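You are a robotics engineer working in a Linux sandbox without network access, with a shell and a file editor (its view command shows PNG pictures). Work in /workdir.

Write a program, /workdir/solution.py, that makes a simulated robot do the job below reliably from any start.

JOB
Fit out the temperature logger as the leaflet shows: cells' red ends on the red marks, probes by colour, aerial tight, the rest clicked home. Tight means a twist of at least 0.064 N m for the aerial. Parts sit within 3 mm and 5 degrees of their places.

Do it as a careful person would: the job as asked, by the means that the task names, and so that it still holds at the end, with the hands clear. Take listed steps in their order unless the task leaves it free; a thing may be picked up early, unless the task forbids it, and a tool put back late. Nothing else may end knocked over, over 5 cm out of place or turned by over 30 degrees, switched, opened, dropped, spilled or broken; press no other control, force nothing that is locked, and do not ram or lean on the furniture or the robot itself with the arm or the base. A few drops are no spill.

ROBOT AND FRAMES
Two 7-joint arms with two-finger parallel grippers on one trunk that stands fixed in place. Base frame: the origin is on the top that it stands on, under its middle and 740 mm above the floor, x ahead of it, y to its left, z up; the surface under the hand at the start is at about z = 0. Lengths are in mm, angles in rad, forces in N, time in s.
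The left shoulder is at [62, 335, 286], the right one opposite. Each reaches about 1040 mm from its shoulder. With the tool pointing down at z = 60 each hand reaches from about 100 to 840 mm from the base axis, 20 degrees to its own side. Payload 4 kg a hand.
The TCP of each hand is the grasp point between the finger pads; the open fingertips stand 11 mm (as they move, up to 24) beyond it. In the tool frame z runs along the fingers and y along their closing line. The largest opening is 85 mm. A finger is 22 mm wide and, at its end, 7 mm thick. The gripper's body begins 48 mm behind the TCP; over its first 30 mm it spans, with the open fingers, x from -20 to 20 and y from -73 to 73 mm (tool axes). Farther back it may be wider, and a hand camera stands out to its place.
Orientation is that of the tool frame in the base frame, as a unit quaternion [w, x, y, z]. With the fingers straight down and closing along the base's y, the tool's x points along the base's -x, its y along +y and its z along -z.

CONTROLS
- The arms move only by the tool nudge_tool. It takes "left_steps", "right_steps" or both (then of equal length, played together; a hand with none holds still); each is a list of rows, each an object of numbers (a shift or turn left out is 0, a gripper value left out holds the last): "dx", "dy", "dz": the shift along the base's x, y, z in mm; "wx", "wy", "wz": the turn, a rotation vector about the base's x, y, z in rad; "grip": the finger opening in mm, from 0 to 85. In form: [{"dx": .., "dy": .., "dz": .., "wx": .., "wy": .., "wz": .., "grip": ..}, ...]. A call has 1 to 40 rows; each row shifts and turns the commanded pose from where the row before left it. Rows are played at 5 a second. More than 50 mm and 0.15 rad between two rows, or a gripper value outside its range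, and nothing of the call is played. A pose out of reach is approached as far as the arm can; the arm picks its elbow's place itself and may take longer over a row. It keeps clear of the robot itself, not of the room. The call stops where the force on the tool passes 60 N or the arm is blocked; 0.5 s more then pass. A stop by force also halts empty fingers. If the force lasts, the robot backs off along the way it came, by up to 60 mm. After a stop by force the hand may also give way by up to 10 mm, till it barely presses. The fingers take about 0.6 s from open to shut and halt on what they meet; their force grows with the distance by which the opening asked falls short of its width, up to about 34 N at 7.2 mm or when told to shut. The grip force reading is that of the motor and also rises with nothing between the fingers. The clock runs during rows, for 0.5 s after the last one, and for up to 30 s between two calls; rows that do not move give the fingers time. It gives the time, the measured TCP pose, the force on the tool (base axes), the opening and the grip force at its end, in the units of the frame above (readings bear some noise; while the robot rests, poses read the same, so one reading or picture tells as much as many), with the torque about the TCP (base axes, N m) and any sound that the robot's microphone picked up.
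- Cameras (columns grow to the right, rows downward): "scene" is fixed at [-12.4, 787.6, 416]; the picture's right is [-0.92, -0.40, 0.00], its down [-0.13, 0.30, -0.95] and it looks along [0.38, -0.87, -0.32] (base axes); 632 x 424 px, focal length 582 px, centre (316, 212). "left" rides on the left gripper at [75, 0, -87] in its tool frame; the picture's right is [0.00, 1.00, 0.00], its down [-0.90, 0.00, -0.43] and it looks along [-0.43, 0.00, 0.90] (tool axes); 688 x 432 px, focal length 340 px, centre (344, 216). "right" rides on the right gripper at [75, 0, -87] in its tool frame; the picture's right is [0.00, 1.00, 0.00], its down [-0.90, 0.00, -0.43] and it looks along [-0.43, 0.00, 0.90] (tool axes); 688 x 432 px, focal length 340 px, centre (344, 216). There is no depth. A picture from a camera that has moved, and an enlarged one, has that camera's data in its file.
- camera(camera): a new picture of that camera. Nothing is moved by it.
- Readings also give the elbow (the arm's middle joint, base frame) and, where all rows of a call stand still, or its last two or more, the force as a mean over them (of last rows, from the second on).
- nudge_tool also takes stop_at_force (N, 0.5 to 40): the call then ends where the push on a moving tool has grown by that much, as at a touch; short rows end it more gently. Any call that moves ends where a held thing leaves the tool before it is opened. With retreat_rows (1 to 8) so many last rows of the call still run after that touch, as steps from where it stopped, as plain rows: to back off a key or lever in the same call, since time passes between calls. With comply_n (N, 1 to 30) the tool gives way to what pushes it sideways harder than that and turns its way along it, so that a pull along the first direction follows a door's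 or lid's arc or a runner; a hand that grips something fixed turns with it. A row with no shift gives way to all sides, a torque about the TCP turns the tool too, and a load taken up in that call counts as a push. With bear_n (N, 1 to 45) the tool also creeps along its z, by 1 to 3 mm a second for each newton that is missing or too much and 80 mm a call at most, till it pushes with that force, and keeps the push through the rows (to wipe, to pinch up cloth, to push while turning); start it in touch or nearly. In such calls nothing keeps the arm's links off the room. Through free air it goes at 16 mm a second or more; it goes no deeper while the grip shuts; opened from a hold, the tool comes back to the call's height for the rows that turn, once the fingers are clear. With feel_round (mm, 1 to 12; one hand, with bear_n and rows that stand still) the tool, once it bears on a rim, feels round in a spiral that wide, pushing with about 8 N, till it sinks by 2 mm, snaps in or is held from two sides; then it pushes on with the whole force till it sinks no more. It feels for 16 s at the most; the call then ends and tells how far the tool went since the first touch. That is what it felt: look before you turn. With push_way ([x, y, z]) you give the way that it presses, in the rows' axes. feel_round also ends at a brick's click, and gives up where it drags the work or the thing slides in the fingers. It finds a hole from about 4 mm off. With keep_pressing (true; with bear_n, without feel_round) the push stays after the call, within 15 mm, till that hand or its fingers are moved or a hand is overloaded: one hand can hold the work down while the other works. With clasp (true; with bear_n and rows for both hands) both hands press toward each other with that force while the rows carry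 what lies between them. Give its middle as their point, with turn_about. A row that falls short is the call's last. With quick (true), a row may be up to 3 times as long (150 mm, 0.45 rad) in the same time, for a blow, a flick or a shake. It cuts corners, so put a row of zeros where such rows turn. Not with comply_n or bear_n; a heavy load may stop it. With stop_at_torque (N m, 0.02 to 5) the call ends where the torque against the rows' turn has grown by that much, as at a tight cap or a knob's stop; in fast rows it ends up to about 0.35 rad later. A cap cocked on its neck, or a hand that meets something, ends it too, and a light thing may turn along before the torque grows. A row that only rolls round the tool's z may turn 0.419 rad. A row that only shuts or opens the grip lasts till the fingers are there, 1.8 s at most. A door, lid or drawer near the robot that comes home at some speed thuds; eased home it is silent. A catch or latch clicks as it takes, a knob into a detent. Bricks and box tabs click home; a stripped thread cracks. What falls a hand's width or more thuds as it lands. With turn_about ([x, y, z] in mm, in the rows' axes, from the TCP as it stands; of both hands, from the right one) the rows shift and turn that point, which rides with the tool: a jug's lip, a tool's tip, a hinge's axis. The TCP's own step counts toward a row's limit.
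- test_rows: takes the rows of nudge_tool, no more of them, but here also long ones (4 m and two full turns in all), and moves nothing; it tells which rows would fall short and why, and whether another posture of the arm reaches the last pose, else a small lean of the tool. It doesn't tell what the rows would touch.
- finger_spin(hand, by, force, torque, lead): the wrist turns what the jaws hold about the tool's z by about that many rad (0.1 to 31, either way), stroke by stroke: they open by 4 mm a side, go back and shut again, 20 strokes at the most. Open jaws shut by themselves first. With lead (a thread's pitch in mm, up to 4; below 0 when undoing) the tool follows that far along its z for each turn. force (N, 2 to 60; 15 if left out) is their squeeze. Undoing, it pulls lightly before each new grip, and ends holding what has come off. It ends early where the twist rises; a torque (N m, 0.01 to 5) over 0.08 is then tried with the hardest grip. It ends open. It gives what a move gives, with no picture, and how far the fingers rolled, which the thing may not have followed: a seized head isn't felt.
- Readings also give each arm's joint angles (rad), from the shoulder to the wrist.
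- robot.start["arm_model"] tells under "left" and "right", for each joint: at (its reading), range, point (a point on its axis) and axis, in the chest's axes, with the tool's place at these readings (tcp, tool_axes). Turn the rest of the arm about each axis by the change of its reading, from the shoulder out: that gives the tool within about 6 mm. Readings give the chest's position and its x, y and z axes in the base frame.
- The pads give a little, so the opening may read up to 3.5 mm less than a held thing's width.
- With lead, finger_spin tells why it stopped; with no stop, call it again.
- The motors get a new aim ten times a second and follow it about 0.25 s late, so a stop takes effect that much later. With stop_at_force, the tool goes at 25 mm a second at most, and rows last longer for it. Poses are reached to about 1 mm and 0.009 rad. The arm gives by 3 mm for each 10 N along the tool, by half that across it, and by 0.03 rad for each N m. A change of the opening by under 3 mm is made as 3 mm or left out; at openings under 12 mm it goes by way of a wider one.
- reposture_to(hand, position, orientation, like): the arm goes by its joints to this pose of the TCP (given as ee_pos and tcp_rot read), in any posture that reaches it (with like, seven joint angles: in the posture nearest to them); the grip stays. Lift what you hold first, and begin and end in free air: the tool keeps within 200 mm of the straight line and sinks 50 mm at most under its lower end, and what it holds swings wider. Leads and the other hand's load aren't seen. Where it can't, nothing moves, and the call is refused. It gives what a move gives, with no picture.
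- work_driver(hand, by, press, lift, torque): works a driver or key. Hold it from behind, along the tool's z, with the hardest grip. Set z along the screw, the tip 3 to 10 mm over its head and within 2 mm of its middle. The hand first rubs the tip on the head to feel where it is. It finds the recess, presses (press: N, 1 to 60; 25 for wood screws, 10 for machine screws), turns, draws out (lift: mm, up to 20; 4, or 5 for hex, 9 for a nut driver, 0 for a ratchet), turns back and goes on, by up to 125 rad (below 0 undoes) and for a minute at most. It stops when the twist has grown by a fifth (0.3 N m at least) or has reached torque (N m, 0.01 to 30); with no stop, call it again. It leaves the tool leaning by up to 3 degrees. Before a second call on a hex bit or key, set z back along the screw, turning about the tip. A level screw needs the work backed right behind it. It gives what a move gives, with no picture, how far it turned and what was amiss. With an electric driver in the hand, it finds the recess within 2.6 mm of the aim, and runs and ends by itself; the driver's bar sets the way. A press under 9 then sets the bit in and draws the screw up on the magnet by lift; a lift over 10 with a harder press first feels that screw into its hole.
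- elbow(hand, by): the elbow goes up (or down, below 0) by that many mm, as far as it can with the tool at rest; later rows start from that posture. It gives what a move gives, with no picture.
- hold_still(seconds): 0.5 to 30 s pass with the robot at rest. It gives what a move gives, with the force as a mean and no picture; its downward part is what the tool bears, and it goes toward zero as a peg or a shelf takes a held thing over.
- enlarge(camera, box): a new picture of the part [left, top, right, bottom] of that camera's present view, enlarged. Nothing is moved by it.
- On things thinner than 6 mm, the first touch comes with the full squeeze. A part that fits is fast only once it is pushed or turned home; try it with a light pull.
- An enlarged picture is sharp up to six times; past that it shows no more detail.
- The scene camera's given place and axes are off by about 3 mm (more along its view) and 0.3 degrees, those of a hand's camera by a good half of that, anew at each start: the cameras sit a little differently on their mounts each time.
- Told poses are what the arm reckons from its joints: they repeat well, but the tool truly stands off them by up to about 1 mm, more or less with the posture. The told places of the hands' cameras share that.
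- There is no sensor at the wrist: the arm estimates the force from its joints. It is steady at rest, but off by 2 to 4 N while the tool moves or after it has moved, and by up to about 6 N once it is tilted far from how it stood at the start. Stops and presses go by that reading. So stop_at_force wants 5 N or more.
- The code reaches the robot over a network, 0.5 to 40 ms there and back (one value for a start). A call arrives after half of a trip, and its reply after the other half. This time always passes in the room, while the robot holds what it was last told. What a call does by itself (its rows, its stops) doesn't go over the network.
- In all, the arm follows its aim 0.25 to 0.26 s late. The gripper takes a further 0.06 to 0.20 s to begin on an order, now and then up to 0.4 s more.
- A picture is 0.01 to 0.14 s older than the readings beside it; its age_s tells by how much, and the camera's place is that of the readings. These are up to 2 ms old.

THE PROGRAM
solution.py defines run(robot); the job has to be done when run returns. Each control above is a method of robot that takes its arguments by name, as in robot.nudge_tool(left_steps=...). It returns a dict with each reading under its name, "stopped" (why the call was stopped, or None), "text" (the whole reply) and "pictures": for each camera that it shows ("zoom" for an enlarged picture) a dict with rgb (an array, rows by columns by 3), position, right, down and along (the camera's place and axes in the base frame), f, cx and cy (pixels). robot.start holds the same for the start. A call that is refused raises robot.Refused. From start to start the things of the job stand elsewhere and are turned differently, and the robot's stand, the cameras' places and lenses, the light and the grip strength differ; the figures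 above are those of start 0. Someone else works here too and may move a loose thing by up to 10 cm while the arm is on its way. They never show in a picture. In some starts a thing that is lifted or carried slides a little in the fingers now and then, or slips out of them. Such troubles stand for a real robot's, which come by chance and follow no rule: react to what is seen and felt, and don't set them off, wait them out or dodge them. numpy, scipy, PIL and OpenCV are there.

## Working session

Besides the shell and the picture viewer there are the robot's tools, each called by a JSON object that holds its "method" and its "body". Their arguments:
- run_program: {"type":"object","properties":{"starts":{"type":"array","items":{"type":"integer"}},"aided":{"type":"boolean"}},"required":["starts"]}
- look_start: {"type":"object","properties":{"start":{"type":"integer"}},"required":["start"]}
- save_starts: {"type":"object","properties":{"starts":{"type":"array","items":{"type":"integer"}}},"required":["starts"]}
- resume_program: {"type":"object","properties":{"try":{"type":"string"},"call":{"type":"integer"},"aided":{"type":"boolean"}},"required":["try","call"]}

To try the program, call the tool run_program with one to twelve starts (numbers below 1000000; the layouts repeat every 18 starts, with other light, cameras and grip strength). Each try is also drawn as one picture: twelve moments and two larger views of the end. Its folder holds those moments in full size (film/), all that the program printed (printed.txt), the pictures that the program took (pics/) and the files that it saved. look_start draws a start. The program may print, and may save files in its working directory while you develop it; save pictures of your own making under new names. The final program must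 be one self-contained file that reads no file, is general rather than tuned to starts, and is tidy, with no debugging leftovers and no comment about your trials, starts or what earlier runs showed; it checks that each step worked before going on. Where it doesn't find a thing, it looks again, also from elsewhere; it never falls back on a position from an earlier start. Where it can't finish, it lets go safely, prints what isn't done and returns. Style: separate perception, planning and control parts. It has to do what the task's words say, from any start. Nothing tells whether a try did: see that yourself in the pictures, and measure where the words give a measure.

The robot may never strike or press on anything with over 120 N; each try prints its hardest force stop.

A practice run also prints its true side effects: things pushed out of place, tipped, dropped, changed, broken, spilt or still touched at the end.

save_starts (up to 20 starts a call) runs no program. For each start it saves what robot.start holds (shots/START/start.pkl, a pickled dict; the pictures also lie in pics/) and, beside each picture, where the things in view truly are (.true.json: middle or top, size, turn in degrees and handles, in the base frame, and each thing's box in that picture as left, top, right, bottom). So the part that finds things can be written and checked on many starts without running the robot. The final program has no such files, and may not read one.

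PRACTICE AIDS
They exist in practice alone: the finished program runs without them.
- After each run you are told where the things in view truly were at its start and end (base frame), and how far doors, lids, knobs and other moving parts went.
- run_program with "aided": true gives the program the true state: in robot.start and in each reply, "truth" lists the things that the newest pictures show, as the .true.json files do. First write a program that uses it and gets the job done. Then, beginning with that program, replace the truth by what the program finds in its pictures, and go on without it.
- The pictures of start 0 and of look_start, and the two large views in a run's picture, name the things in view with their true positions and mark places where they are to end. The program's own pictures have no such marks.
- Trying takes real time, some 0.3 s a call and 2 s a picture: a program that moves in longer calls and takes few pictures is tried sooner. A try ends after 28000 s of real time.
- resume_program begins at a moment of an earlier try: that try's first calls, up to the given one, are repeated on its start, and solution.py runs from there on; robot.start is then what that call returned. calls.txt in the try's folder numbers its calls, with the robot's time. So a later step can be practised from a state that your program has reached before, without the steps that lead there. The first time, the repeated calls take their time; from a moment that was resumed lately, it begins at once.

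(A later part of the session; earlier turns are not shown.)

```bash
cd /workdir && cat src/e_control.py; cat dev/log.py; cat dev/common.py; cat build.py
```

```text
# =====================================================================================
# Control
# =====================================================================================

class Setback(Exception):
    """A step went wrong in a way that a fresh look and another try may mend."""


class Link:
    """The robot, with its latest readings and a count of the clicks that it has heard."""

    def __init__(self, robot):
        self.robot, self.readings, self.clicks = robot, dict(robot.start), 0

    def call(self, name, **arguments):
        try:
            reply = getattr(self.robot, name)(**arguments)
        except self.robot.Refused as refusal:
            raise Setback(f"{name} was refused: {refusal}") from refusal
        self.readings.update(reply)
        self.clicks += any(sound in str(reply.get("heard")) for sound in ("snap", "click"))
        heard(name, arguments, reply)  # DEV
        return reply


@dataclass
class Load:
    """A part in the fingers: its pose in the tool frame, and the hold in which it was taken."""
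    part: Thing
    grasp: np.ndarray
    width: float
    origin: Hold


class Arm:
    """The moves of one arm, with its gripper and its camera."""

    OPEN, HIGH = 85.0, 380.0

    def __init__(self, link, side):
        self.link, self.side, self.camera, self.load = link, side, Camera(), None
        start = link.readings
        self.planner = Planner(side, start["arm_model"][side], np.array(start["chest position"]))
        self.first_view = View(start["pictures"][side], self.camera, self.pose, self.gap)

    def reading(self, name):
        return self.link.readings[f"{self.side}_{name}"]

    @property
    def pose(self):
        w, x, y, z = self.reading("tcp_rot")
        return frame(Rotation.from_quat([x, y, z, w]).as_matrix(), self.reading("ee_pos"))

    @property
    def gap(self):
        return float(np.clip(self.reading("finger_gap"), 0, self.OPEN))

    def cloud(self, *gaps):
        """Points on the hand and on what it holds, in the tool frame."""
        clouds = [HAND_BODY.cloud] + [fingers(round(gap)).cloud for gap in (self.gap, *gaps) if gap is not None]
        if self.load:
            clouds.append(carry(self.load.grasp, self.load.part.kind.cloud))
        return np.concatenate(clouds)

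    def rows(self, path, step=45.0, turn_step=0.14):
        """The rows that lead from where the tool stands through some poses."""
        rows = []
        for before, after in itertools.pairwise([self.pose, *path]):
            change = np.append(after[:3, 3] - before[:3, 3], rotvec(after @ inverse(before)))
            count = max(1, math.ceil(distance(before, after) / step), math.ceil(turn_between(before, after) / turn_step))
            rows += [dict(zip(("dx", "dy", "dz", "wx", "wy", "wz"), (change / count).tolist())) for _ in range(count)]
        return rows

    def play(self, rows, **options):
        """Plays rows, makes sure that the load is still there, and tells why they stopped, if they did."""
        for first in range(0, len(rows), 40):
            stopped = self.link.call("nudge_tool", **{f"{self.side}_steps": rows[first:first + 40]}, **options)["stopped"]
            self.check_load(stopped)
            if stopped:
                return stopped
        return None

    def check_load(self, stopped):
        if self.load and ("left the tool" in str(stopped) or self.gap < 0.4 * self.load.width):
            part, self.load = self.load.part, None
            part.last_place = self.pose[:3, 3]
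            raise Setback(f"the {part.name} slipped out of the fingers")

    def follow(self, path, step=45.0, gap=None):
        """Goes through poses in free air."""
        rows = self.rows(path, step) + [{}, {}]
        if gap is not None:
            rows[0]["grip"] = float(gap)
        stopped = self.play(rows)
        if stopped or distance(self.pose, path[-1]) > 6 or turn_between(self.pose, path[-1]) > 0.06:
            note("short", self.side, stopped, self.pose, path[-1], self.reading("joint angles"))  # DEV
            self.planner.shunned.append(path[-1])
            raise Setback(f"the {self.side} arm did not get where it was sent")

    def reaches(self, path):
        """Whether the robot itself finds every pose of a way within reach."""
        rows = self.rows(path[::-1 - len(path) // 38][::-1], 1000, 3)
        reply = self.link.call("test_rows", **{f"{self.side}_steps": rows})
        return "fall short" not in reply["text"]

    def reposture(self, goal):
        """Goes by the joints, high over the table, into the usual posture over a goal."""
        self.follow([shifted(self.pose, Z * max(0, self.HIGH - self.pose[2, 3]))])
        over = shifted(goal, Z * max(0, self.HIGH - goal[2, 3]))
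        reply = self.link.call("reposture_to", hand=self.side, position=over[:3, 3].tolist(),
                               orientation=np.roll(Rotation.from_matrix(over[:3, :3]).as_quat(), 1).tolist(),
                               like=self.planner.kinematics.posture(over)[0].tolist())
        self.check_load(reply["stopped"])

    def travel(self, relief, goal, gap=None):
        """Goes up, across and down to a pose; the fingers go to their new opening on the way across."""
        for goes_first in (self.planner.station(400, 250), goal, None):
            way = self.planner.way(relief, self.reading("joint angles"), self.pose, goal, self.cloud(gap))
            if way and self.reaches(way + [goal]):
                break
            note("no way", self.side, bool(way), goal, self.reading("joint angles"))  # DEV
            if goes_first is None:
                self.planner.shunned.append(goal)
                raise Setback(f"the {self.side} arm has no way to its goal")
            self.reposture(goes_first)
        if distance(self.pose, way[0]) > 2:
            self.follow(way[:1], 25)
        self.follow(way[1:], gap=gap)
        if distance(self.pose, goal) > 2:
            self.follow([goal], 20)

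    def settle(self, goal, tolerance=0.4):
        """Closes in on a pose that is near by."""
        for _ in range(5):
            if distance(self.pose, goal) < tolerance and turn_between(self.pose, goal) < 0.008:
                break
            self.follow([goal], 8)

    def feel_to(self, goal, force=7.0):
        """Goes toward a pose until something is touched, and tells how far it then is."""
        for _ in range(3):
            before = self.pose
            stopped = self.play(self.rows([goal], 2.5) + [{}], stop_at_force=force)
            if not stopped or distance(before, self.pose) < 1.5:
                break
        return distance(self.pose, goal)

    def push_down(self, force, rows=8, **options):
        return self.play([{} for _ in range(rows)], bear_n=force, push_way=[0, 0, -1], **options)

    def grip(self, gap):
        if gap > 0:
            self.load = None
        self.play([{"grip": float(gap)}, {}, {}])

    def look(self, target=None, width=None):
        """A view of the hand's camera, enlarged so that it spans a width round the target."""
        if target is None:
            picture = self.link.call("camera", camera=self.side)["pictures"][self.side]
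        else:
            view = self.first_view
            size = np.array(view.rgb.shape[1::-1])
            target = carry(view.fingers.pose @ inverse(self.pose), target)
            half = np.clip(width * view.scale(target) / size[0], 1 / 6, 0.99) * size / 2
            middle = np.clip(view.project(target), half, size - half)
            box = np.append(middle - half, middle + half).round().astype(int).tolist()
            picture = self.link.call("enlarge", camera=self.side, box=box)["pictures"]["zoom"]
        return View(picture, self.camera, self.pose, self.gap)


class Job:
    """Fits the parts one after the other, and checks each."""

    ATTEMPTS = 10
    SURVEYS = ([(320, 40), (320, 280), (320, 520)], [(400, 0), (380, 200), (300, 420)])

    def __init__(self, robot):
        self.link, self.scene = Link(robot), Scene()
        self.arms = {side: Arm(self.link, side) for side in ("left", "right")}
        self.arm = self.arms["right"]
        self.surveys = itertools.cycle(self.SURVEYS)

    # ----- getting about

    def relief(self, *without):
        if self.scene.leaflet.pose is None:
            return Relief([self.scene.stand, Thing("unknown", UNKNOWN, np.eye(4))])
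        return Relief(self.scene.obstacles(*without))

    def park(self, arm):
        home = arm.planner.station(320, 520)
        if distance(arm.pose, home) > 10:
            arm.travel(self.relief(), home, Arm.OPEN)

    def use(self, side):
        """Makes one arm the working one; the other waits out of its way."""
        if self.arm.side != side:
            self.park(self.arm)
            self.arm = self.arms[side]
        return self.arm

    def use_nearer(self, place):
        return self.use("left" if place[1] > 70 else "right" if place[1] < -70 else self.arm.side)

    # ----- looking

    def survey(self):
        """Views of the whole table from both arms."""
        views, stations, relief = [], next(self.surveys), self.relief()
        for side in self.arms:
            arm, taken = self.use(side), []
            for station in stations:
                arm.travel(relief, arm.planner.station(*station), Arm.OPEN)
                taken.append(arm.look())
            arm.camera.balance(taken)
            views += taken
        return views

    def look_at(self, target, height, width, tried=()):
        """Views of a place from three sides, by the working arm or else by the other."""
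        relief = self.relief()
        for side in sorted(self.arms, key=lambda side: side != self.arm.side):
            poses = self.arms[side].planner.lookouts(relief, self.arms[side].pose, target, height, tried)
            if poses:
                arm, views = self.use(side), []
                for pose in poses:
                    arm.travel(relief, pose, Arm.OPEN)
                    views.append(arm.look(target, width))
                return views
        raise Setback("there is no place to look from")

    def calibrate(self, side):
        arm, views = self.use(side), []
        for _ in range(4):
            views += self.look_at(self.scene.case.pose[:3, 3], 250, 420, [view.fingers.pose for view in views])
            if len(views) > 3 and self.scene.calibrate(arm.camera, views[-6:]):
                return
        raise Setback("the case doesn't look as it should")

    def take_stock(self):
        """Finds the case, the leaflet, the boards and the parts."""
        scene, views = self.scene, self.survey()
        if not (scene.find(scene.case, views) and scene.find(scene.leaflet, views)):
            raise Setback("the case and the leaflet are not both to be seen")
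        for side in ("right", "left"):
            self.calibrate(side)
        for board in scene.boards:
            scene.find(board, views)
        for board in scene.boards[::-1]:
            if board.pose is not None:
                self.look_round(board.middle, [part for part in scene.parts
                                               if (part.kind in (CELL, COVER)) == (board.kind is BATTERY_BOARD)])
        for thing in scene.loose():
            if thing.pose is None:
                scene.find(thing, views)

    def look_round(self, place, sought, tried=()):
        """Checks all that is round a place, and searches there for things that are missing."""
        self.use_nearer(place)
        views = self.look_at(place * (1, 1, 0), 340, 620, tried)
        self.scene.review(views)
        for thing in self.scene.loose():
            if thing.pose is None and thing in sought:
                self.scene.find(thing, views, place, 190)

    def look_closely(self, part, tried):
        """Measures a part, and checks what lies near it."""
        scene, radius = self.scene, part.kind.radius
        if not part.fast:
            self.use_nearer(part.middle)
        views = self.look_at(part.middle, 160 + 1.4 * radius, 3.2 * radius + 90, tried)
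        tried.append(views[0].fingers.pose)
        if distance(part.pose, scene.case.pose) < 130:
            scene.track(scene.case, views)
        if part.fast and scene.track(part, views) or scene.find(part, views, part.middle, 60):
            scene.review(views, part)
            return True
        scene.phantoms.append(Thing("phantom", part.kind, part.pose))
        scene.lose(part)
        return False

    def examine(self, part):
        """Makes sure of a part's pose; if it isn't where it was, looks round there, then everywhere."""
        scene, tried = self.scene, []
        scene.phantoms.clear()
        if part.pose is not None and self.look_closely(part, tried):
            return
        scene.phantoms.clear()
        for wide in (False, False, True, True):
            if wide:
                views = self.survey()
                scene.review(views)
                scene.find(part, views, proof=0.6)
            elif part.last_place is not None:
                self.look_round(part.last_place, [part], tried)
            if part.pose is not None and self.look_closely(part, tried):
                return
        raise Setback(f"the {part.name} is not to be seen")

    def find_case(self):
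        """Makes sure of the case's pose, wherever it has gone."""
        scene = self.scene
        views = self.look_at(scene.case.pose[:3, 3], 330, 620)
        if not (scene.track(scene.case, views) or scene.find(scene.case, views) or scene.find(scene.case, self.survey())):
            raise Setback("the case is not to be seen")

    # ----- handling

    def pick(self, part, move):
        arm, scene, kind = self.use(move.side), self.scene, part.kind
        grasp, tool = inverse(move.pick.tool) @ part.pose, move.pick.tool
        height = max(30, carry(part.pose, kind.corners)[:, 2].max() + 14 - carry(tool, Z * tip_reach(move.width))[2])
        relief = self.relief()
        hover = shifted(tool, tool[:3, 2] * height / tool[2, 2])
        hover = shifted(hover, Z * max(0, 10 - relief.room(carry(hover, arm.cloud(move.pick.gap)), 6)))
        arm.travel(relief, hover, move.pick.gap)
        before = part.pose
        if not scene.track(part, [arm.look(part.middle, 3 * kind.radius + 40)], leeway((3, 3, 0.2), (0.01, 0.01, 0.05)), 0.8):
            raise Setback(f"the {part.name} is no longer where it was")
        tool = kind.nearest_twin(part.pose, before) @ inverse(grasp)
        above = shifted(tool, way_out(tool) * height)
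        if distance(arm.pose, above) > 8:
            arm.travel(relief, above)
        arm.settle(above, 0.6)
        if arm.feel_to(shifted(tool, way_out(tool) * 2)) > 3:
            raise Setback(f"something is in the way of the fingers at the {part.name}")
        arm.feel_to(tool)
        note("pick at", part, inverse(tool) @ arm.pose, arm.reading("contact_force"))  # DEV
        arm.grip(0)
        note("gripped", arm.gap, move.width)  # DEV
        if not move.width - 4 < arm.gap < move.width + 2.5:
            arm.grip(move.pick.gap)
            raise Setback(f"the fingers did not close on the {part.name} as they should")
        grasp = inverse(arm.pose) @ tool @ grasp
        grasp[1, 3] -= carry(grasp, kind.centre)[1]
        arm.load = Load(part, grasp, move.width, Hold(arm.pose, move.pick.gap, 0))
        scene.lose(part)
        part.fast = False
        arm.follow([shifted(arm.pose, Z * 22)], 6)

    def put_down(self, hold):
        arm = self.arm
        load = arm.load
        arm.travel(self.relief(), shifted(hold.tool, Z * 20))
        arm.settle(shifted(hold.tool, Z * 20), 0.8)
        arm.feel_to(shifted(hold.tool, -Z), 5)
        load.part.pose = arm.pose @ load.grasp
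        arm.grip(hold.gap)

    def aim(self):
        """Looks at the case and at the part in the fingers; gives the tool pose that seats the part."""
        arm, scene, load = self.arm, self.scene, self.arm.load
        part, kind = load.part, load.part.kind
        held = Thing(part.name, kind, arm.pose @ load.grasp)
        views = [arm.look(), arm.look((held.middle + scene.seat(part)[:3, 3]) / 2, 3 * kind.radius + 30)]
        stiffness = leeway((3, 1, 3), (0.01, 0.08, 0.01), arm.pose)
        others = scene.known()
        sighting = judge(kind, refine(kind, held.pose, views[1:], others, stiffness, (5, 2, 1)), views[1:], others)
        note("in hand", held, inverse(arm.pose) @ sighting.pose, load.grasp, sighting.support, views, sighting.pose)  # DEV
        if sighting.support > 0.6 * kind.proof:
            load.grasp = inverse(arm.pose) @ sighting.pose
        part.pose = arm.pose @ load.grasp
        found = scene.track(scene.case, views, leeway((5, 5, 0.7), (0.001, 0.001, 0.05)), 0.8)
        seat = kind.nearest_twin(scene.seat(part), part.pose)
        part.pose = None
        if not found:
            self.case_in_doubt = True
            raise Setback("the case is no longer where it was")
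        return seat @ inverse(load.grasp)

    def insert(self, move):
        arm, part = self.arm, self.arm.load.part
        handling = part.kind.handling
        arm.travel(self.relief(), shifted(move.put.tool, Z * (handling.depth + 16)))
        tool = self.aim()
        note("aim", inverse(move.put.tool) @ tool)  # DEV
        arm.settle(shifted(tool, Z * (handling.depth + 8)), 1.0)
        arm.settle(shifted(tool, Z * (handling.depth + 2.5)), 0.3)
        clicks = self.link.clicks
        left = arm.feel_to(tool, 5)
        note("touch", left, arm.pose[:3, 3] - tool[:3, 3], arm.reading("contact_force"))  # DEV
        if part.kind is AERIAL:
            self.screw_on(part)
        else:
            arm.push_down(handling.force)
            note("pushed", arm.pose[:3, 3] - tool[:3, 3], arm.reading("contact_force"), self.link.clicks - clicks)  # DEV
            if self.link.clicks == clicks and arm.pose[2, 3] - tool[2, 3] > 3:
                stopped = arm.push_down(handling.force, 3, feel_round=3)
                note("felt", stopped, arm.pose[:3, 3] - tool[:3, 3], arm.reading("contact_force"), self.link.clicks - clicks)  # DEV
            if self.link.clicks == clicks and arm.pose[2, 3] - tool[2, 3] > 0.6 * handling.depth:
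                arm.follow([shifted(arm.pose, Z * 20)], 5)
                raise Setback(f"the {part.name} would not go in")
            part.fast = self.link.clicks > clicks
        part.pose = self.scene.seat(part)
        arm.grip(move.put.gap)

    def screw_on(self, part):
        arm = self.arm
        arm.load = None
        for _ in range(6):
            reply = self.link.call("finger_spin", hand=arm.side, by=31, force=15, torque=0.08, lead=1.0)
            note("spin", reply["stopped"], reply.get("fingers rolled"), arm.pose[2, 3], arm.reading("wrist_torque"))  # DEV
            if reply["stopped"]:
                break
        part.fast = "twist" in str(reply["stopped"])

    def press(self, part):
        """Presses a part that stands in its seat home, with the closed fingertips."""
        raise Setback("no press yet")

    def fit_step(self, part):
        """Looks at a part and does the next thing that it needs."""
        scene = self.scene
        for other in scene.parts:
            if other.pose is None and other is not part:
                self.examine(other)
        self.examine(part)
        sideways, upward, turn = scene.misfit(part)
        note("misfit", part.name, sideways, upward, turn, part.fast)  # DEV
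        if sideways < 2.5 and turn < 0.07 and upward < 2 and part.fast:
            part.fitted, part.pose = True, scene.seat(part)
        elif sideways < 3 and turn < 0.2 and upward < part.kind.handling.depth:
            self.press(part)
        else:
            move = next_move([arm.planner for arm in self.arms.values()], self.relief(part), part, scene.seat(part))
            if move is None:
                raise Setback(f"there is no room to take hold of the {part.name}")
            note("move", part.name, move)  # DEV
            self.pick(part, move)
            if np.allclose(move.goal, scene.seat(part)):
                self.insert(move)
            else:
                self.put_down(move.put)

    def let_go(self):
        """Puts back what the working hand still holds."""
        if self.arm.load:
            self.put_down(self.arm.load.origin)

    def persist(self, step, done):
        """Repeats a step until it is done, and tells whether it is."""
        for _ in range(self.ATTEMPTS):
            try:
                self.let_go()
                step()
            except Setback as setback:
                print(f"Setback: {setback}.")
            if done():
                return True
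        return False

    def run(self):
        scene = self.scene
        self.persist(self.take_stock, lambda: scene.boards[0].pose is not None)
        for part in scene.parts:
            if not self.persist(functools.partial(self.fit_step, part), lambda: part.fitted):
                break
            note("fitted", part.name, self.link.readings["time_s"])  # DEV
        self.persist(lambda: self.park(self.arm), lambda: True)
        missing = [part.name for part in scene.parts if not part.fitted]
        print(f"Not fitted: {', '.join(missing)}." if missing else "All parts are fitted.")


def run(robot):
    Job(robot).run()

# ---- development logging (not in the final build)
import pickle, time as _time
np.set_printoptions(precision=1, suppress=True, linewidth=200)
_D = dict(n=0, t=0, truth={}, calls=0, log=open("log.txt", "w"), saves=0)
def _f(v):
    if isinstance(v, Thing): return v.name
    if isinstance(v, Move):
        l = lambda T: round(math.degrees(angle_between(-Z, T[:3, 2])))
        return f"{v.side} w{v.width} cost {v.cost:.2f} ({v.pick.cost:.2f},{v.put.cost:.2f}) lean {l(v.pick.tool)},{l(v.put.tool)} gaps {v.pick.gap},{v.put.gap} to {v.goal[:3,3]}"
    if isinstance(v, np.ndarray) and v.shape == (4, 4): return f"{v[:3,3]}r{np.degrees(rotvec(v))}"
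    if isinstance(v, (float, np.floating)): return f"{v:.2f}"
    if isinstance(v, list) and v and isinstance(v[0], View): return f"<{len(v)}v>"
    return str(v)[:260]
def _save(tag, thing, pose, views):
    _D["saves"] += 1
    ims = []
    for v in views[:3]:
        im = (255 * (v.rgb / 255.) ** 0.7).astype(np.uint8)
        if pose is not None:
            o = Outline(thing.kind, pose, v, [])
            for uv in v.project(o.points): cv2.circle(im, tuple((uv * 16).round().astype(int)), 14, (0, 255, 0), -1, cv2.LINE_AA, 4)
        ims.append(im)
    cv2.imwrite(f"o{_D['saves']:03d}_{tag}_{thing.name.replace(' ', '_')}.jpg", np.hstack(ims)[..., ::-1])
    return _D["saves"]
_NAMES = {"first cell": "lithium cell", "second cell": "lithium cell", "cover": "battery cover", "display": "display module", "case": "logger case", "leaflet": "logger leaflet"}
def _err(thing, pose):
    c = _D["truth"].get(_NAMES.get(thing.name, thing.name))
    if not c or pose is None: return ""
    m = carry(pose, thing.kind.centre) if thing.kind.level is None else pose[:3, 3]
    t = min(c, key=lambda t: np.linalg.norm(m - t["centre"]))
    return f"ERR{m - t['centre']}" if thing.kind.level is None else f"ERR{(m - t['centre'])[:2]}"
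def note(tag, *v):
    extra = ""
    if tag in ("find", "track", "calibrate"):
        extra = _err(v[0], v[1]); extra += f" #{_save(tag, v[0], v[1], v[-1])}"
        v = (v[0], None if v[1] is None else carry(v[1], v[0].kind.centre), None if v[1] is None else f"tilt{math.degrees(angle_between(Z, v[1][:3,2])):.0f}", *v[2:])
    if tag == "in hand":
        k = v[0].kind; a, b = v[1], v[2]
        a = k.nearest_twin(a, b) if k.is_round else a
        extra = f"{_err(v[0], v[5])} #{_save('hand', v[0], v[5], v[4])}"
        v = (v[0], "shift", carry(a, k.centre) - carry(b, k.centre), "turn", np.degrees(rotvec(a @ inverse(b))), v[3])
    line = f"[{_D['calls']} {_D['t']:.0f}s] {tag} " + " ".join(map(_f, v)) + " " + extra
    print(line, file=_D["log"], flush=True)
    if tag in ("short", "no way"): print(line[:200])
def heard(name, arguments, reply):
    _D["calls"] += 1; _D["t"] = reply.get("time_s", _D["t"])
    if "pictures" in reply and name in ("camera", "enlarge"):
        seen = {}
        for t in reply.get("truth", []): seen.setdefault(t["name"], []).append(t)
        _D["truth"].update(seen)
    if name == "test_rows":
        if "short" in reply["text"]: note("test_rows", reply["text"])
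    elif reply.get("heard") or (reply.get("stopped") and "stop_at_force" not in arguments) or "feel_round" in arguments:
        note("reply", name, reply.get("heard"), reply.get("stopped"), {k: v for k, v in reply.items() if not k.startswith(("left_", "right_", "chest", "truth", "pictures", "text", "time_s", "stopped", "heard", "stops so"))})
_print = print
def print(*a, **k):
    _print(*a, **k)
    if "file" not in k: _print(f"[{_D['calls']}]", *a, file=_D["log"], flush=True)
import sys,time; sys.path.insert(0,'dev')
from data import *
def note(*a): pass
for f in ('src/a_geometry.py','src/b_models.py','src/c_perception.py','src/d_planning.py','dev/am.py'): exec(compile(open(f).read(),f,'exec'))
np.set_printoptions(precision=2,suppress=True,linewidth=170)
def views_of(data):
    cams={'left':Camera(),'right':Camera()}; V=[]
    for p in data:
        v=View(p,cams[p['hand']],p['tool'],p['gap']); v.tag=p['tag']; v.hand=p['hand']; V.append(v)
    for h,c in cams.items(): c.balance([v for v in V if v.hand==h and v.tag=='survey'])
    return V,cams
def draw(view,things,others=(),gamma=0.7,k=1):
    im=(255*(view.rgb/255.)**gamma).astype(np.uint8); im=cv2.resize(im,None,fx=k,fy=k)
    for t in things:
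        if t.pose is None: continue
        o=Outline(t.kind,t.pose,view,[x for x in others if x is not t and x.pose is not None]); off,q=best_match(o,1.5)
        for uv,a,b in zip(view.project(o.points),off,q):
            c=(0,255,0) if b>0.25 and abs(a)<0.6 else (255,255,0) if b>0.1 and abs(a)<1 else (255,0,255)
            cv2.circle(im,tuple((((uv+0.5)*k-0.5)*16).round().astype(int)),16,c,-1,cv2.LINE_AA,4)
    return im
import os
def prepared(s):
    """views with calibrated cameras, and fixed things from the truth"""
    data,T=get(runs()[s]); V,cams=views_of(data); f=f'dev/cache/cal{s}.pkl'
    t=T['logger case']; P=flat(*t['centre'][:2],CASE_HEIGHT,math.radians(t['yaw']))
    if not os.path.exists(f):
        os.makedirs('dev/cache',exist_ok=True); out={}
        for h in cams:
            C=[v for v in V if v.tag=='case' and v.hand==h]
            out[h]=(refine(CASE,P,C,[],LEVEL,(5,3,2,1,1),cams[h]),cams[h].error)
        pickle.dump(out,open(f,'wb'))
    out=pickle.load(open(f,'rb'))
    for h in cams: cams[h].error=out[h][1]
    fixed=[Thing('stand',STAND,np.eye(4)),Thing('logger case',CASE,out['right'][0])]
    for n,k in (('logger leaflet',LEAFLET),('probe board',PROBE_BOARD),('battery board',BATTERY_BOARD)):
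        if n in T: fixed.append(Thing(n,k,flat(*T[n]['centre'][:2],0,math.radians(T[n]['yaw']))))
    return V,cams,T,fixed
KINDS={'lithium cell':CELL,'lithium cell2':CELL,'battery cover':COVER,'display module':DISPLAY,'memory stick':STICK,'aerial':AERIAL,'purple probe':PROBES[PURPLE],'green probe':PROBES[GREEN]}
def starts(): return [s for s in runs() if not [a for a in sys.argv[1:] if a.isdigit()] or str(s) in sys.argv[1:]]
def crop(view,im,centre,radius,size=300):
    uv=view.project(centre); r=radius*view.scale(centre); k=size/(2*r)
    return cv2.warpAffine(im,np.array([[k,0,size/2-k*uv[0]],[0,k,size/2-k*uv[1]]]),(size,size))
def sheet(ims,out,cols):
    ims=list(ims)
    while len(ims)%cols: ims.append(ims[0]*0)
    cv2.imwrite(out,np.vstack([np.hstack(ims[i:i+cols]) for i in range(0,len(ims),cols)])[...,::-1])

def best_match(o,reach):
    off,q=o.match(reach); k=(q/(1+(off/reach)**2)).argmax(1) if len(q) else np.zeros(0,int); i=np.arange(len(k)); return off[i,k],q[i,k]
import sys,re
parts=[open(f'/workdir/src/{n}.py').read().strip('\n') for n in ('a_geometry','b_models','c_perception','d_planning','e_control')]
s='\n\n\n'.join(parts)+'\n'
if 'final' in sys.argv: s=''.join(l for l in s.splitlines(True) if not l.rstrip().endswith('# DEV'))
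else:
    s+=open('/workdir/dev/log.py').read()
    for a in sys.argv[1:]: s+='\n'+open(a).read()
open('/workdir/solution.py','w').write(s); compile(s,'solution.py','exec'); print(len(s.splitlines()),'lines')
```

```bash
cd /workdir && cat runs/013_start16/log.txt | cut -c1-230 | head -170
```

```text
[21 33s] find case [281.1  69.4  28.4] tilt0 0.52 True <6v> ERR[-0.9  1.8] #1
[21 33s] find leaflet [529.5  40.7 133.3] tilt0 0.76 True <6v> ERR[-2.1  0.1] #2
[39 56s] calibrate case [283.3  68.6  28.4] tilt0 0.68 [-1.1  1.7  0.8] <6v> ERR[1.3 1. ] #3
[60 84s] calibrate case [282.2  68.6  28.4] tilt0 0.68 [-1.5 -0.6 -1.2] <6v> ERR[0.2 1.1] #4
[60 84s] find probe board [ 325.6 -162.9   13.2] tilt0 0.38 True <6v> ERR[-1.4  1.1] #5
[60 84s] find battery board [326.  362.9   5.5] tilt0 0.51 True <6v> ERR[-2.   0.9] #6
[69 95s] track battery board [326.  362.6   5.3] tilt0 0.36 True <3v> ERR[-2.   0.6] #7
[69 95s] find first cell [296.4 401.8  23.7] tilt88 0.54 True <3v> ERR[-1.6  0.8  0.7] #8
[69 95s] find second cell [337.6 290.8  24.3] tilt91 0.56 True <3v> ERR[-1.4 -0.2  1.3] #9
[69 95s] find cover [364.4 409.3  27.9] tilt6 0.67 True <3v> ERR[-0.6  0.3 -0.1] #10
[80 113s] track probe board [ 326.5 -163.1   13. ] tilt0 0.37 True <3v> ERR[-0.5  0.9] #11
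[80 113s] find memory stick [ 274.2 -208.2   35.2] tilt1 0.73 True <3v> ERR[-0.8  0.8  0.2] #12
[80 113s] find purple probe [ 382.8 -187.3   56.4] tilt0 0.59 True <3v> ERR[-0.2  0.7  1.4] #13
[80 113s] find green probe [ 389.6 -111.8   56.2] tilt1 0.54 True <3v> ERR[-0.4  0.2  1.2] #14
[80 113s] find yellow probe [ 379.3 -225.2   56.6] tilt1 0.60 True <3v> ERR[-0.7  0.8  1.6] #15
[80 113s] find red probe [ 386.1 -149.5   56.5] tilt1 0.62 True <3v> ERR[-0.9  0.5  1.5] #16
[80 113s] find display [272.9 -47.4  18.6] tilt69 0.42 True <3v> ERR[-60.1  61.6  -3.4] #17
[80 113s] find aerial [353.8 -29.   33.8] tilt87 0.38 False <3v> ERR[ 26.8 185.  -19.2] #18
[80 113s] find aerial [373.2  64.7   6. ] tilt89 0.46 False <6v> ERR[ 46.2 278.7 -47. ] #19
[102 150s] track probe board [ 325.4 -163.7   13.4] tilt0 0.42 True <4v> ERR[-1.6  0.3] #20
[102 150s] track battery board [325.8 362.8   5.5] tilt0 0.52 True <3v> ERR[-2.2  0.8] #21
[102 150s] track first cell [296.  401.6  25. ] tilt92 0.51 True <3v> ERR[-2.   0.6  2. ] #22
[102 150s] track second cell [337.3 290.6  24.6] tilt93 0.38 True <4v> ERR[-1.7 -0.4  1.6] #23
[102 150s] track cover [364.1 409.1  28.3] tilt4 0.60 True <2v> ERR[-0.9  0.1  0.3] #24
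[102 150s] track memory stick [ 274.4 -208.6   36.6] tilt3 0.58 True <4v> ERR[-0.6  0.4  1.6] #25
[102 150s] track purple probe [ 382.3 -188.8   56.8] tilt4 0.42 True <3v> ERR[-0.7 -0.8  1.8] #26
[102 150s] track green probe [ 388.8 -111.8   58.5] tilt1 0.53 True <5v> ERR[-1.2  0.2  3.5] #27
[102 150s] track yellow probe [ 378.6 -225.4   56.2] tilt2 0.50 True <3v> ERR[-1.4  0.6  1.2] #28
[102 150s] track red probe [ 385.9 -151.    56. ] tilt5 0.56 True <3v> ERR[-1.1 -1.   1. ] #29
[102 150s] find aerial [379.3  40.5   6.3] tilt93 0.39 True <6v> ERR[ 52.3 254.5 -46.7] #30
[111 162s] track case [282.6  68.4  28.3] tilt0 0.54 True <3v> ERR[0.6 0.8] #31
[111 162s] find aerial [372.8  70.2   1.6] tilt93 0.26 False <3v> ERR[ 45.8 284.2 -51.4] #32
[131 190s] track probe board [ 325.4 -163.2   13.5] tilt0 0.42 True <4v> ERR[-1.6  0.8] #33
[131 190s] track battery board [326.3 362.5   5.6] tilt0 0.51 True <2v> ERR[-1.7  0.5] #34
[131 190s] track first cell [296.3 404.5  23.1] tilt91 0.38 True <2v> ERR[-1.7  3.5  0.1] #35
[131 190s] track second cell [337.2 290.2  27.3] tilt96 0.39 True <4v> ERR[-1.8 -0.8  4.3] #36
[131 190s] track cover [364.2 409.3  29.3] tilt4 0.72 True <2v> ERR[-0.8  0.3  1.3] #37
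[131 190s] track memory stick [ 274.4 -208.6   37.1] tilt3 0.60 True <4v> ERR[-0.6  0.4  2.1] #38
[131 190s] track purple probe [ 381.7 -190.    57.7] tilt6 0.42 True <4v> ERR[-1.3 -2.   2.7] #39
[131 190s] track green probe [ 389.3 -111.9   58. ] tilt1 0.54 True <4v> ERR[-0.7  0.1  3. ] #40
[131 190s] track yellow probe [ 377.9 -225.9   57.1] tilt2 0.50 True <4v> ERR[-2.1  0.1  2.1] #41
[131 190s] track red probe [ 385.4 -152.5   58.1] tilt6 0.46 True <5v> ERR[-1.6 -2.5  3.1] #42
[131 190s] find aerial [ 325.2 -212.2   55.6] tilt2 0.75 True <6v> ERR[-1.8  1.8  2.6] #43
[140 204s] find aerial [ 326.3 -213.4   53.9] tilt0 0.81 True <3v> ERR[-0.7  0.6  0.9] #44
[140 204s] track memory stick [ 274.4 -209.1   35.2] tilt1 0.65 True <3v> ERR[-0.6 -0.1  0.2] #45
[140 204s] track purple probe [ 383.  -187.4   55.9] tilt0 0.57 True <3v> ERR[0.  0.6 0.9] #46
[140 204s] track yellow probe [ 379.5 -225.3   56.2] tilt0 0.57 True <3v> ERR[-0.5  0.7  1.2] #47
[140 204s] track red probe [ 386.4 -149.5   56.1] tilt0 0.64 True <3v> ERR[-0.6  0.5  1.1] #48
[151 221s] find first cell [297.  401.4  23.1] tilt91 0.61 True <3v> ERR[-1.   0.4  0.1] #49
[151 221s] misfit first cell 375.44 -26.16 1.23 False 
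[151 221s] move first cell left w26 cost 0.88 (0.19,0.15) lean 15,0 gaps 38,38 to [240.7  30.2  49.3] 
[155 230s] track first cell [296.2 401.8  23.2] tilt90 0.56 True <1v> ERR[-1.8  0.8  0.2] #50
[158 235s] pick at first cell [ 0.8 -0.4 -0.1]r[-0.2 -0.1  0. ] [-2.2, -0.1, -0.3] 
[159 237s] gripped 26.10 26 
[165 243s] in hand first cell shift [-0.3  0.2 -0. ] turn [-0.  -0.3  0.3] 0.60 ERR[-1.7  2.4  0.1] #51
[165 243s] track case [282.6  69.2  28.7] tilt0 0.60 True <2v> ERR[0.5 1.6] #52
[165 243s] aim [-0.1 -0.4  0.1]r[ 0.   0.3 -0.2] 
[174 254s] touch 6.74 [0.1 0.8 6.7] [0.0, 0.8, -2.0] 
[175 256s] reply nudge_tool snap None {"left joints allow a turn about the tool's z of": [4.014, -4.363]} 
[175 256s] pushed [ 0.1  0.6 -0.4] [0.0, 4.8, 14.4] 1 
[186 266s] track case [282.5  69.1  28.5] tilt0 0.60 True <3v> ERR[0.4 1.5] #53
[186 266s] track first cell [240.4  31.   50.7] tilt89 0.62 True <3v> ERR[-1.6  1.   1.7] #54
[186 266s] misfit first cell 0.16 1.12 0.01 True 
[186 266s] fitted first cell 265.50 
[195 274s] find second cell [337.5 291.9  23.4] tilt91 0.56 True <3v> ERR[-1.5  0.9  0.4] #55
[195 274s] misfit second cell 232.38 -26.28 2.80 False 
[195 274s] move second cell left w26 cost 0.68 (0.00,0.15) lean 0,0 gaps 38,38 to [228.6  86.6  49.6] 
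[199 284s] track second cell [337.8 290.7  23.3] tilt90 0.69 True <1v> ERR[-1.2 -0.3  0.3] #56
[202 290s] pick at second cell [-0.1  0.5 -1.3]r[ 0.1  0.2 -0. ] [-0.9, 0.8, -1.0] 
[203 291s] gripped 25.50 26 
[210 300s] in hand second cell shift [-1.9  0.3 -0.4] turn [ 0.  -0.4  0. ] 0.63 ERR[-0.9  2.5  0.9] #57
[210 300s] track case [282.7  69.2  28.6] tilt0 0.64 True <2v> ERR[0.6 1.6] #58
[210 300s] aim [ 1.7 -0.5 -0.8]r[ 0.   0.5 -0.1] 
[217 310s] touch 8.25 [-0.3  1.   8.2] [-0.7, 4.1, -1.1] 
[218 312s] reply nudge_tool snap None {"left joints allow a turn about the tool's z of": [4.014, -4.712]} 
[218 312s] pushed [ 0.   1.3 -0.2] [-2.1, 6.1, 13.5] 1 
[229 321s] track case [282.4  69.1  28.4] tilt0 0.62 True <3v> ERR[0.4 1.5] #59
[229 321s] track second cell [228.6  86.9  50.3] tilt90 0.70 True <3v> ERR[-1.4  1.9  1.3] #60
[229 321s] misfit second cell 0.24 0.86 0.01 True 
[229 321s] fitted second cell 320.60 
[238 329s] find cover [364.6 409.1  28.8] tilt5 0.53 True <3v> ERR[-0.4  0.1  0.8] #61
[238 329s] misfit cover 373.69 -23.62 0.27 False 
[238 329s] move cover left w42 cost 0.62 (0.03,0.15) lean 5,0 gaps 54,54 to [234.5  58.8  36.4] 
[241 333s] track cover [364.8 412.2  28.6] tilt6 0.65 True <1v> ERR[-0.2  3.2  0.6] #62
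[244 339s] pick at cover [-0.2 -0.2  0. ]r[ 0.4  0.3 -0.1] [-1.4, 0.1, 0.0] 
[245 341s] gripped 42.00 42 
[251 347s] in hand cover shift [0.2 0.2 1.2] turn [ 0.  -0.6 -0.1] 0.70 ERR[-1.6  3.4 -0.1] #63
[251 347s] track case [282.6  69.2  28.3] tilt0 0.56 True <2v> ERR[0.6 1.6] #64
[251 347s] aim [-0.7 -0.3 -1.2]r[0.2 0.8 0.1] 
[259 357s] touch 18.40 [ 0.3  0.1 18.4] [-1.8, 1.7, 0.3] 
[260 359s] reply nudge_tool snap None {"left joints allow a turn about the tool's z of": [4.014, -4.538]} 
[260 359s] pushed [-0.5  2.1 -0.5] [-3.9, 9.4, 20.3] 1 
[263 362s] short left None [234.7  59.3  96.6]r[ 139.7 -113.1    1.1] [234.2  61.7 103.9]r[ 139.7 -113.1    1.8] [1.004, 0.382, 0.016, 2.222, -0.016, 0.525, 0.384] 
[263] [263 362s] short left None [234.7  59.3  96.6]r[ 139.7 -113.1    1.1] [234.2  61.7 103.9]r[ 139.7 -113.1    1.8] [1.004, 0.382, 0.016, 2.222, -0.016, 0.525, 0.384] 
[263] Setback: the left arm did not get where it was sent.
[273 370s] track case [282.1  69.   28.4] tilt0 0.71 True <3v> ERR[0.1 1.4] #65
[273 370s] track cover [234.2  58.9  52.9] tilt0 0.54 True <3v> ERR[-1.8  1.9  0.9] #66
[273 370s] misfit cover 0.24 0.39 0.00 True 
[273 370s] fitted cover 369.80 
[282 376s] track case [281.9  69.2  28.4] tilt0 0.48 True <3v> ERR[-0.2  1.6] #67
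[282 376s] find display [323.3 -39.8  20.6] tilt81 0.28 False <3v> ERR[-9.7 69.2 -1.4] #68
[291 387s] track probe board [ 325.8 -162.5   13.1] tilt0 0.48 True <2v> ERR[-1.2  1.5] #69
[291 387s] track green probe [ 388.1 -111.8   56.9] tilt1 0.61 True <3v> ERR[-1.9  0.2  1.9] #70
[291 387s] track red probe [ 384.5 -149.6   56.2] tilt2 0.62 True <2v> ERR[-2.5  0.4  1.2] #71
[291 387s] track aerial [ 325.5 -213.    53.6] tilt0 0.81 True <2v> ERR[-1.5  1.   0.6] #72
[291 387s] find display [ 331.9 -108.2   23.4] tilt1 0.55 True <3v> ERR[-1.1  0.8  1.4] #73
[303 410s] find display [ 333.3 -108.6   22.6] tilt0 0.73 True <3v> ERR[0.3 0.4 0.6] #74
[303 410s] misfit display 240.17 -17.86 2.99 False 
[303 410s] move display left w54 cost 0.95 (0.00,0.00) lean 0,0 gaps 66,66 to [267.4 122.3  36.4] 
[309 429s] track display [ 332.9 -108.4   22.6] tilt0 0.88 True <1v> ERR[-0.1  0.6  0.6] #75
[315 437s] pick at display [ 0.2 -0.4  0. ]r[0.3 0.4 0.1] [-1.3, -0.5, 0.4] 
[316 439s] gripped 53.90 54 
[323 449s] in hand display shift [-0.7 -0.7 -0.2] turn [-0.3  1.  -0. ] 0.44 ERR[-1.6  0.5  0.7] #76
[323 449s] track case [282.4  68.2  28.4] tilt0 0.52 True <2v> ERR[0.4 0.6] #77
[323 449s] aim [1.4 2.  0.1]r[ 0.8 -1.1  0. ] 
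[327 454s] touch 6.86 [-0.2 -0.7  6.8] [-0.5, 1.0, 1.0] 
[328 456s] reply nudge_tool snap None {"left joints allow a turn about the tool's z of": [5.411, -3.316]} 
[328 456s] pushed [-0.4 -0.4  0.4] [-3.7, 3.3, 24.6] 1 
[331 460s] short left None [269.3 120.5  93.6]r[-178.2  -18.8    2.3] [268.7 120.2 101.2]r[-178.1  -18.8    1.3] [1.084, 0.382, 0.401, 2.278, -0.298, 0.559, -0.66] 
[331] [331 460s] short left None [269.3 120.5  93.6]r[-178.2  -18.8    2.3] [268.7 120.2 101.2]r[-178.1  -18.8    1.3] [1.084, 0.382, 0.401, 2.278, -0.298, 0.559, -0.66] 
[331] Setback: the left arm did not get where it was sent.
[341 467s] track case [281.9  68.8  28.3] tilt0 0.73 True <3v> ERR[-0.1  1.2] #78
[341 467s] track display [267.6 121.4  41.2] tilt1 0.48 True <3v> ERR[-1.4  1.4  1.2] #79
[341 467s] misfit display 0.48 0.77 0.00 True 
[341 467s] fitted display 466.80 
[352 480s] find memory stick [ 274.6 -208.8   35.5] tilt1 0.63 True <3v> ERR[-0.4  0.2  0.5] #80
[352 480s] track aerial [ 326.3 -213.7   54.3] tilt0 0.73 True <3v> ERR[-0.7  0.3  1.3] #81
[352 480s] misfit memory stick 247.80 -12.34 0.29 False 
[352 480s] move memory stick right w19 cost 0.87 (0.05,0.17) lean 11,11 gaps 31,31 to [285.3  38.8  36.3] 
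[356 487s] track memory stick [ 274.2 -208.7   35.3] tilt0 0.67 True <1v> ERR[-0.8  0.3  0.3] #82
[362 495s] pick at memory stick [-0.4  0.   0.1]r[-0.2 -0.  -0. ] [-0.9, -0.5, 3.8] 
[363 497s] gripped 18.80 19 
[370 504s] in hand memory stick shift [-1.  -1.   0.7] turn [-0.1  4.3 -0.1] 0.41 ERR[-1.5  0.4  0.2] #83
[370 504s] track case [283.3  68.5  28.5] tilt0 0.54 True <2v> ERR[1.2 0.9] #84
[370 504s] aim [ 3.3  1.7 -1. ]r[ 0.5 -4.2 -0.1] 
[379 515s] touch 5.29 [0.5 0.1 5.3] [-0.7, -2.1, 5.1] 
[380 517s] pushed [0.5 0.1 4.4] [-3.1, -5.3, 19.7] 0 
[381 534s] reply nudge_tool None None {"right joints allow a turn about the tool's z of": [3.316, -3.316], 'the right tool went since the first touch': [0.0, -2.1, -0.6]} 
[381 534s] felt None [ 0.4 -1.9  3.9] [-5.6, -1.5, 10.7] 0 
[392 543s] track case [283.1  68.7  28.4] tilt0 0.63 True <3v> ERR[1.  1.1] #85
[392 543s] find memory stick [286.9  37.1  52.9] tilt4 0.72 True <3v> ERR[-1.1  1.1  0.9] #86
[392 543s] misfit memory stick 1.74 5.01 0.06 False 
[392] Setback: no press yet.
[401 550s] track case [283.   68.6  28.3] tilt0 0.64 True <3v> ERR[1. 1.] #87
[401 550s] find memory stick [286.8  36.9  52.6] tilt4 0.70 True <3v> ERR[-1.2  0.9  0.6] #88
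[401 550s] misfit memory stick 1.70 4.85 0.06 False 
[401] Setback: no press yet.
[410 556s] track case [283.1  68.5  28.3] tilt0 0.64 True <3v> ERR[1.1 0.9] #89
[410 556s] find memory stick [286.9  36.9  52.7] tilt4 0.70 True <3v> ERR[-1.1  0.9  0.7] #90
[410 556s] misfit memory stick 1.71 5.00 0.06 False 
[410] Setback: no press yet.
[419 563s] track case [283.1  68.5  28.4] tilt0 0.64 True <3v> ERR[1.  0.9] #91
[419 563s] find memory stick [286.9  36.8  53. ] tilt4 0.69 True <3v> ERR[-1.1  0.8  1. ] #92
[419 563s] misfit memory stick 1.77 5.22 0.06 False 
[419] Setback: no press yet.
[428 570s] track case [283.1  68.5  28.3] tilt0 0.64 True <3v> ERR[1.1 0.9] #93
[428 570s] find memory stick [286.9  36.9  52.8] tilt4 0.70 True <3v> ERR[-1.1  0.9  0.8] #94
[428 570s] misfit memory stick 1.72 5.05 0.06 False 
[428] Setback: no press yet.
[437 577s] track case [283.1  68.6  28.4] tilt0 0.63 True <3v> ERR[1.1 1. ] #95
[437 577s] find memory stick [287.1  36.9  53.2] tilt4 0.70 True <3v> ERR[-0.9  0.9  1.2] #96
[437 577s] misfit memory stick 1.73 5.36 0.06 False 
[437] Setback: no press yet.
[446 584s] track case [283.2  68.6  28.5] tilt0 0.62 True <3v> ERR[1.1 1. ] #97
[446 584s] find memory stick [287.1  36.9  53.3] tilt3 0.70 True <3v> ERR[-0.9  0.9  1.3] #98
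[446 584s] misfit memory stick 1.77 5.38 0.06 False 
[446] Setback: no press yet.
[455 591s] track case [282.9  68.7  28.1] tilt0 0.60 True <3v> ERR[0.8 1.1] #99
[455 591s] find memory stick [286.7  37.   52.5] tilt4 0.72 True <3v> ERR[-1.3  1.   0.5] #100
[455 591s] misfit memory stick 1.72 4.91 0.06 False 
```

View /workdir/runs/013_start0/o017_find_display.jpg

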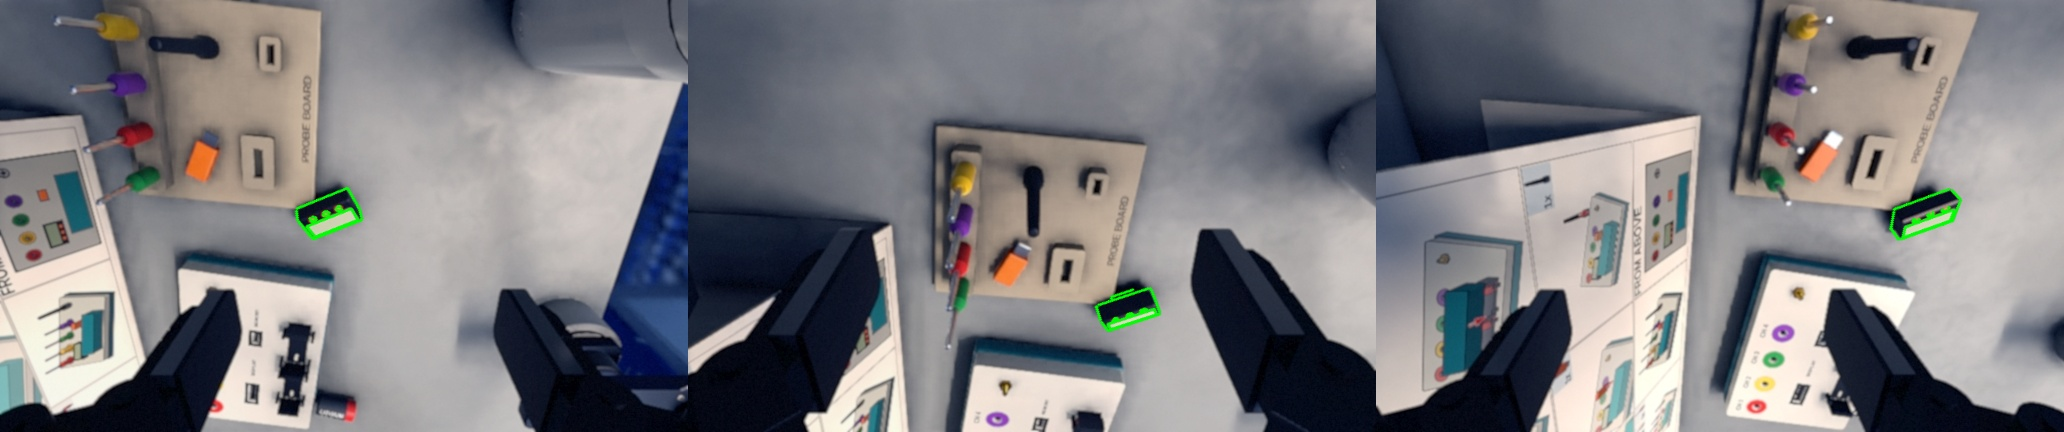

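```bash
cd /workdir && sed -n '255,266p;324,333p' runs/013_start16/calls.txt | cut -c1-330; ls runs/013_start16/pics | head -8; ls runs/013_start16/pics | wc -l; du -sh runs/013_start16 runs; df -h /workdir | tail -1; cat runs/013_start16/pics/$(ls runs/013_start16/pics | grep json | sed -n 9p)
```

```text
255 352.0 s nudge_tool
256 353.1 s nudge_tool
257 354.2 s nudge_tool
258 355.8 s nudge_tool
259 356.9 s nudge_tool
260 359.1 s nudge_tool
261 360.8 s nudge_tool
262 360.9 s test_rows
263 362.2 s nudge_tool
264 362.2 s test_rows
265 363.4 s nudge_tool
266 365.5 s nudge_tool
324 450.9 s nudge_tool
325 452.0 s nudge_tool
326 453.4 s nudge_tool
327 454.4 s nudge_tool
328 456.5 s nudge_tool
329 458.2 s nudge_tool
330 458.3 s test_rows
331 459.6 s nudge_tool
332 459.7 s test_rows
333 460.8 s nudge_tool
000_left.json
000_left.png
000_right.json
000_right.png
000_scene.json
000_scene.png
008_left.json
008_left.png
240
72M	runs/013_start16
1.1G	runs
/dev/vda        252G  3.0G   79G   4% /
{"position": [320.1, -594.2, 467.9], "right": [-1.0, 0.0, 0.0025], "down": [0.0011, 0.9019, 0.4319], "along": [-0.0023, 0.4319, -0.9019], "f": 340.4, "cx": 344.0, "cy": 216.0, "age_s": 0.139}
```

```bash
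cd /workdir && cat dev/data.py | head -40; cat dev/par.sh; cat dev/list.py | head -30
```

```text
import pickle,glob,re
def runs(pat='runs/01[12]_start*'):
    return {int(re.search(r'start(\d+)',d).group(1)):d for d in sorted(glob.glob(pat))}
def get(d): return pickle.load(open(d+'/data.pkl','rb'))
import numpy as np,cv2
def montage(ims,out,cols,sc):
    ims=[cv2.resize(i,(int(688*sc),int(432*sc)),interpolation=cv2.INTER_AREA) for i in ims]
    while len(ims)%cols: ims.append(ims[0]*0)
    cv2.imwrite(out,np.vstack([np.hstack(ims[i:i+cols]) for i in range(0,len(ims),cols)])[...,::-1])
#!/bin/bash
export OMP_NUM_THREADS=1 OPENBLAS_NUM_THREADS=1
python3 "$@" $(seq 18 26) > /tmp/o1 2>&1 & python3 "$@" $(seq 27 35) > /tmp/o2 2>&1; wait; cat /tmp/o1 /tmp/o2
import json,pickle,sys
for s in range(18):
    t=json.load(open(f'shots/{s}/pics/000_scene.true.json'))['things']
    d=pickle.load(open(f'shots/{s}/start.pkl','rb'))
    print('---',s,d['left_ee_pos'],d['right_ee_pos'],d['chest position'],d['pictures']['scene']['position'],d['pictures']['scene']['f'],d['pictures']['left']['f'])
    for x in t: print('  ',x['name'].ljust(16),x['centre'],x['size'],x['yaw'],x['tilt'],x['foot_top_z'])
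```

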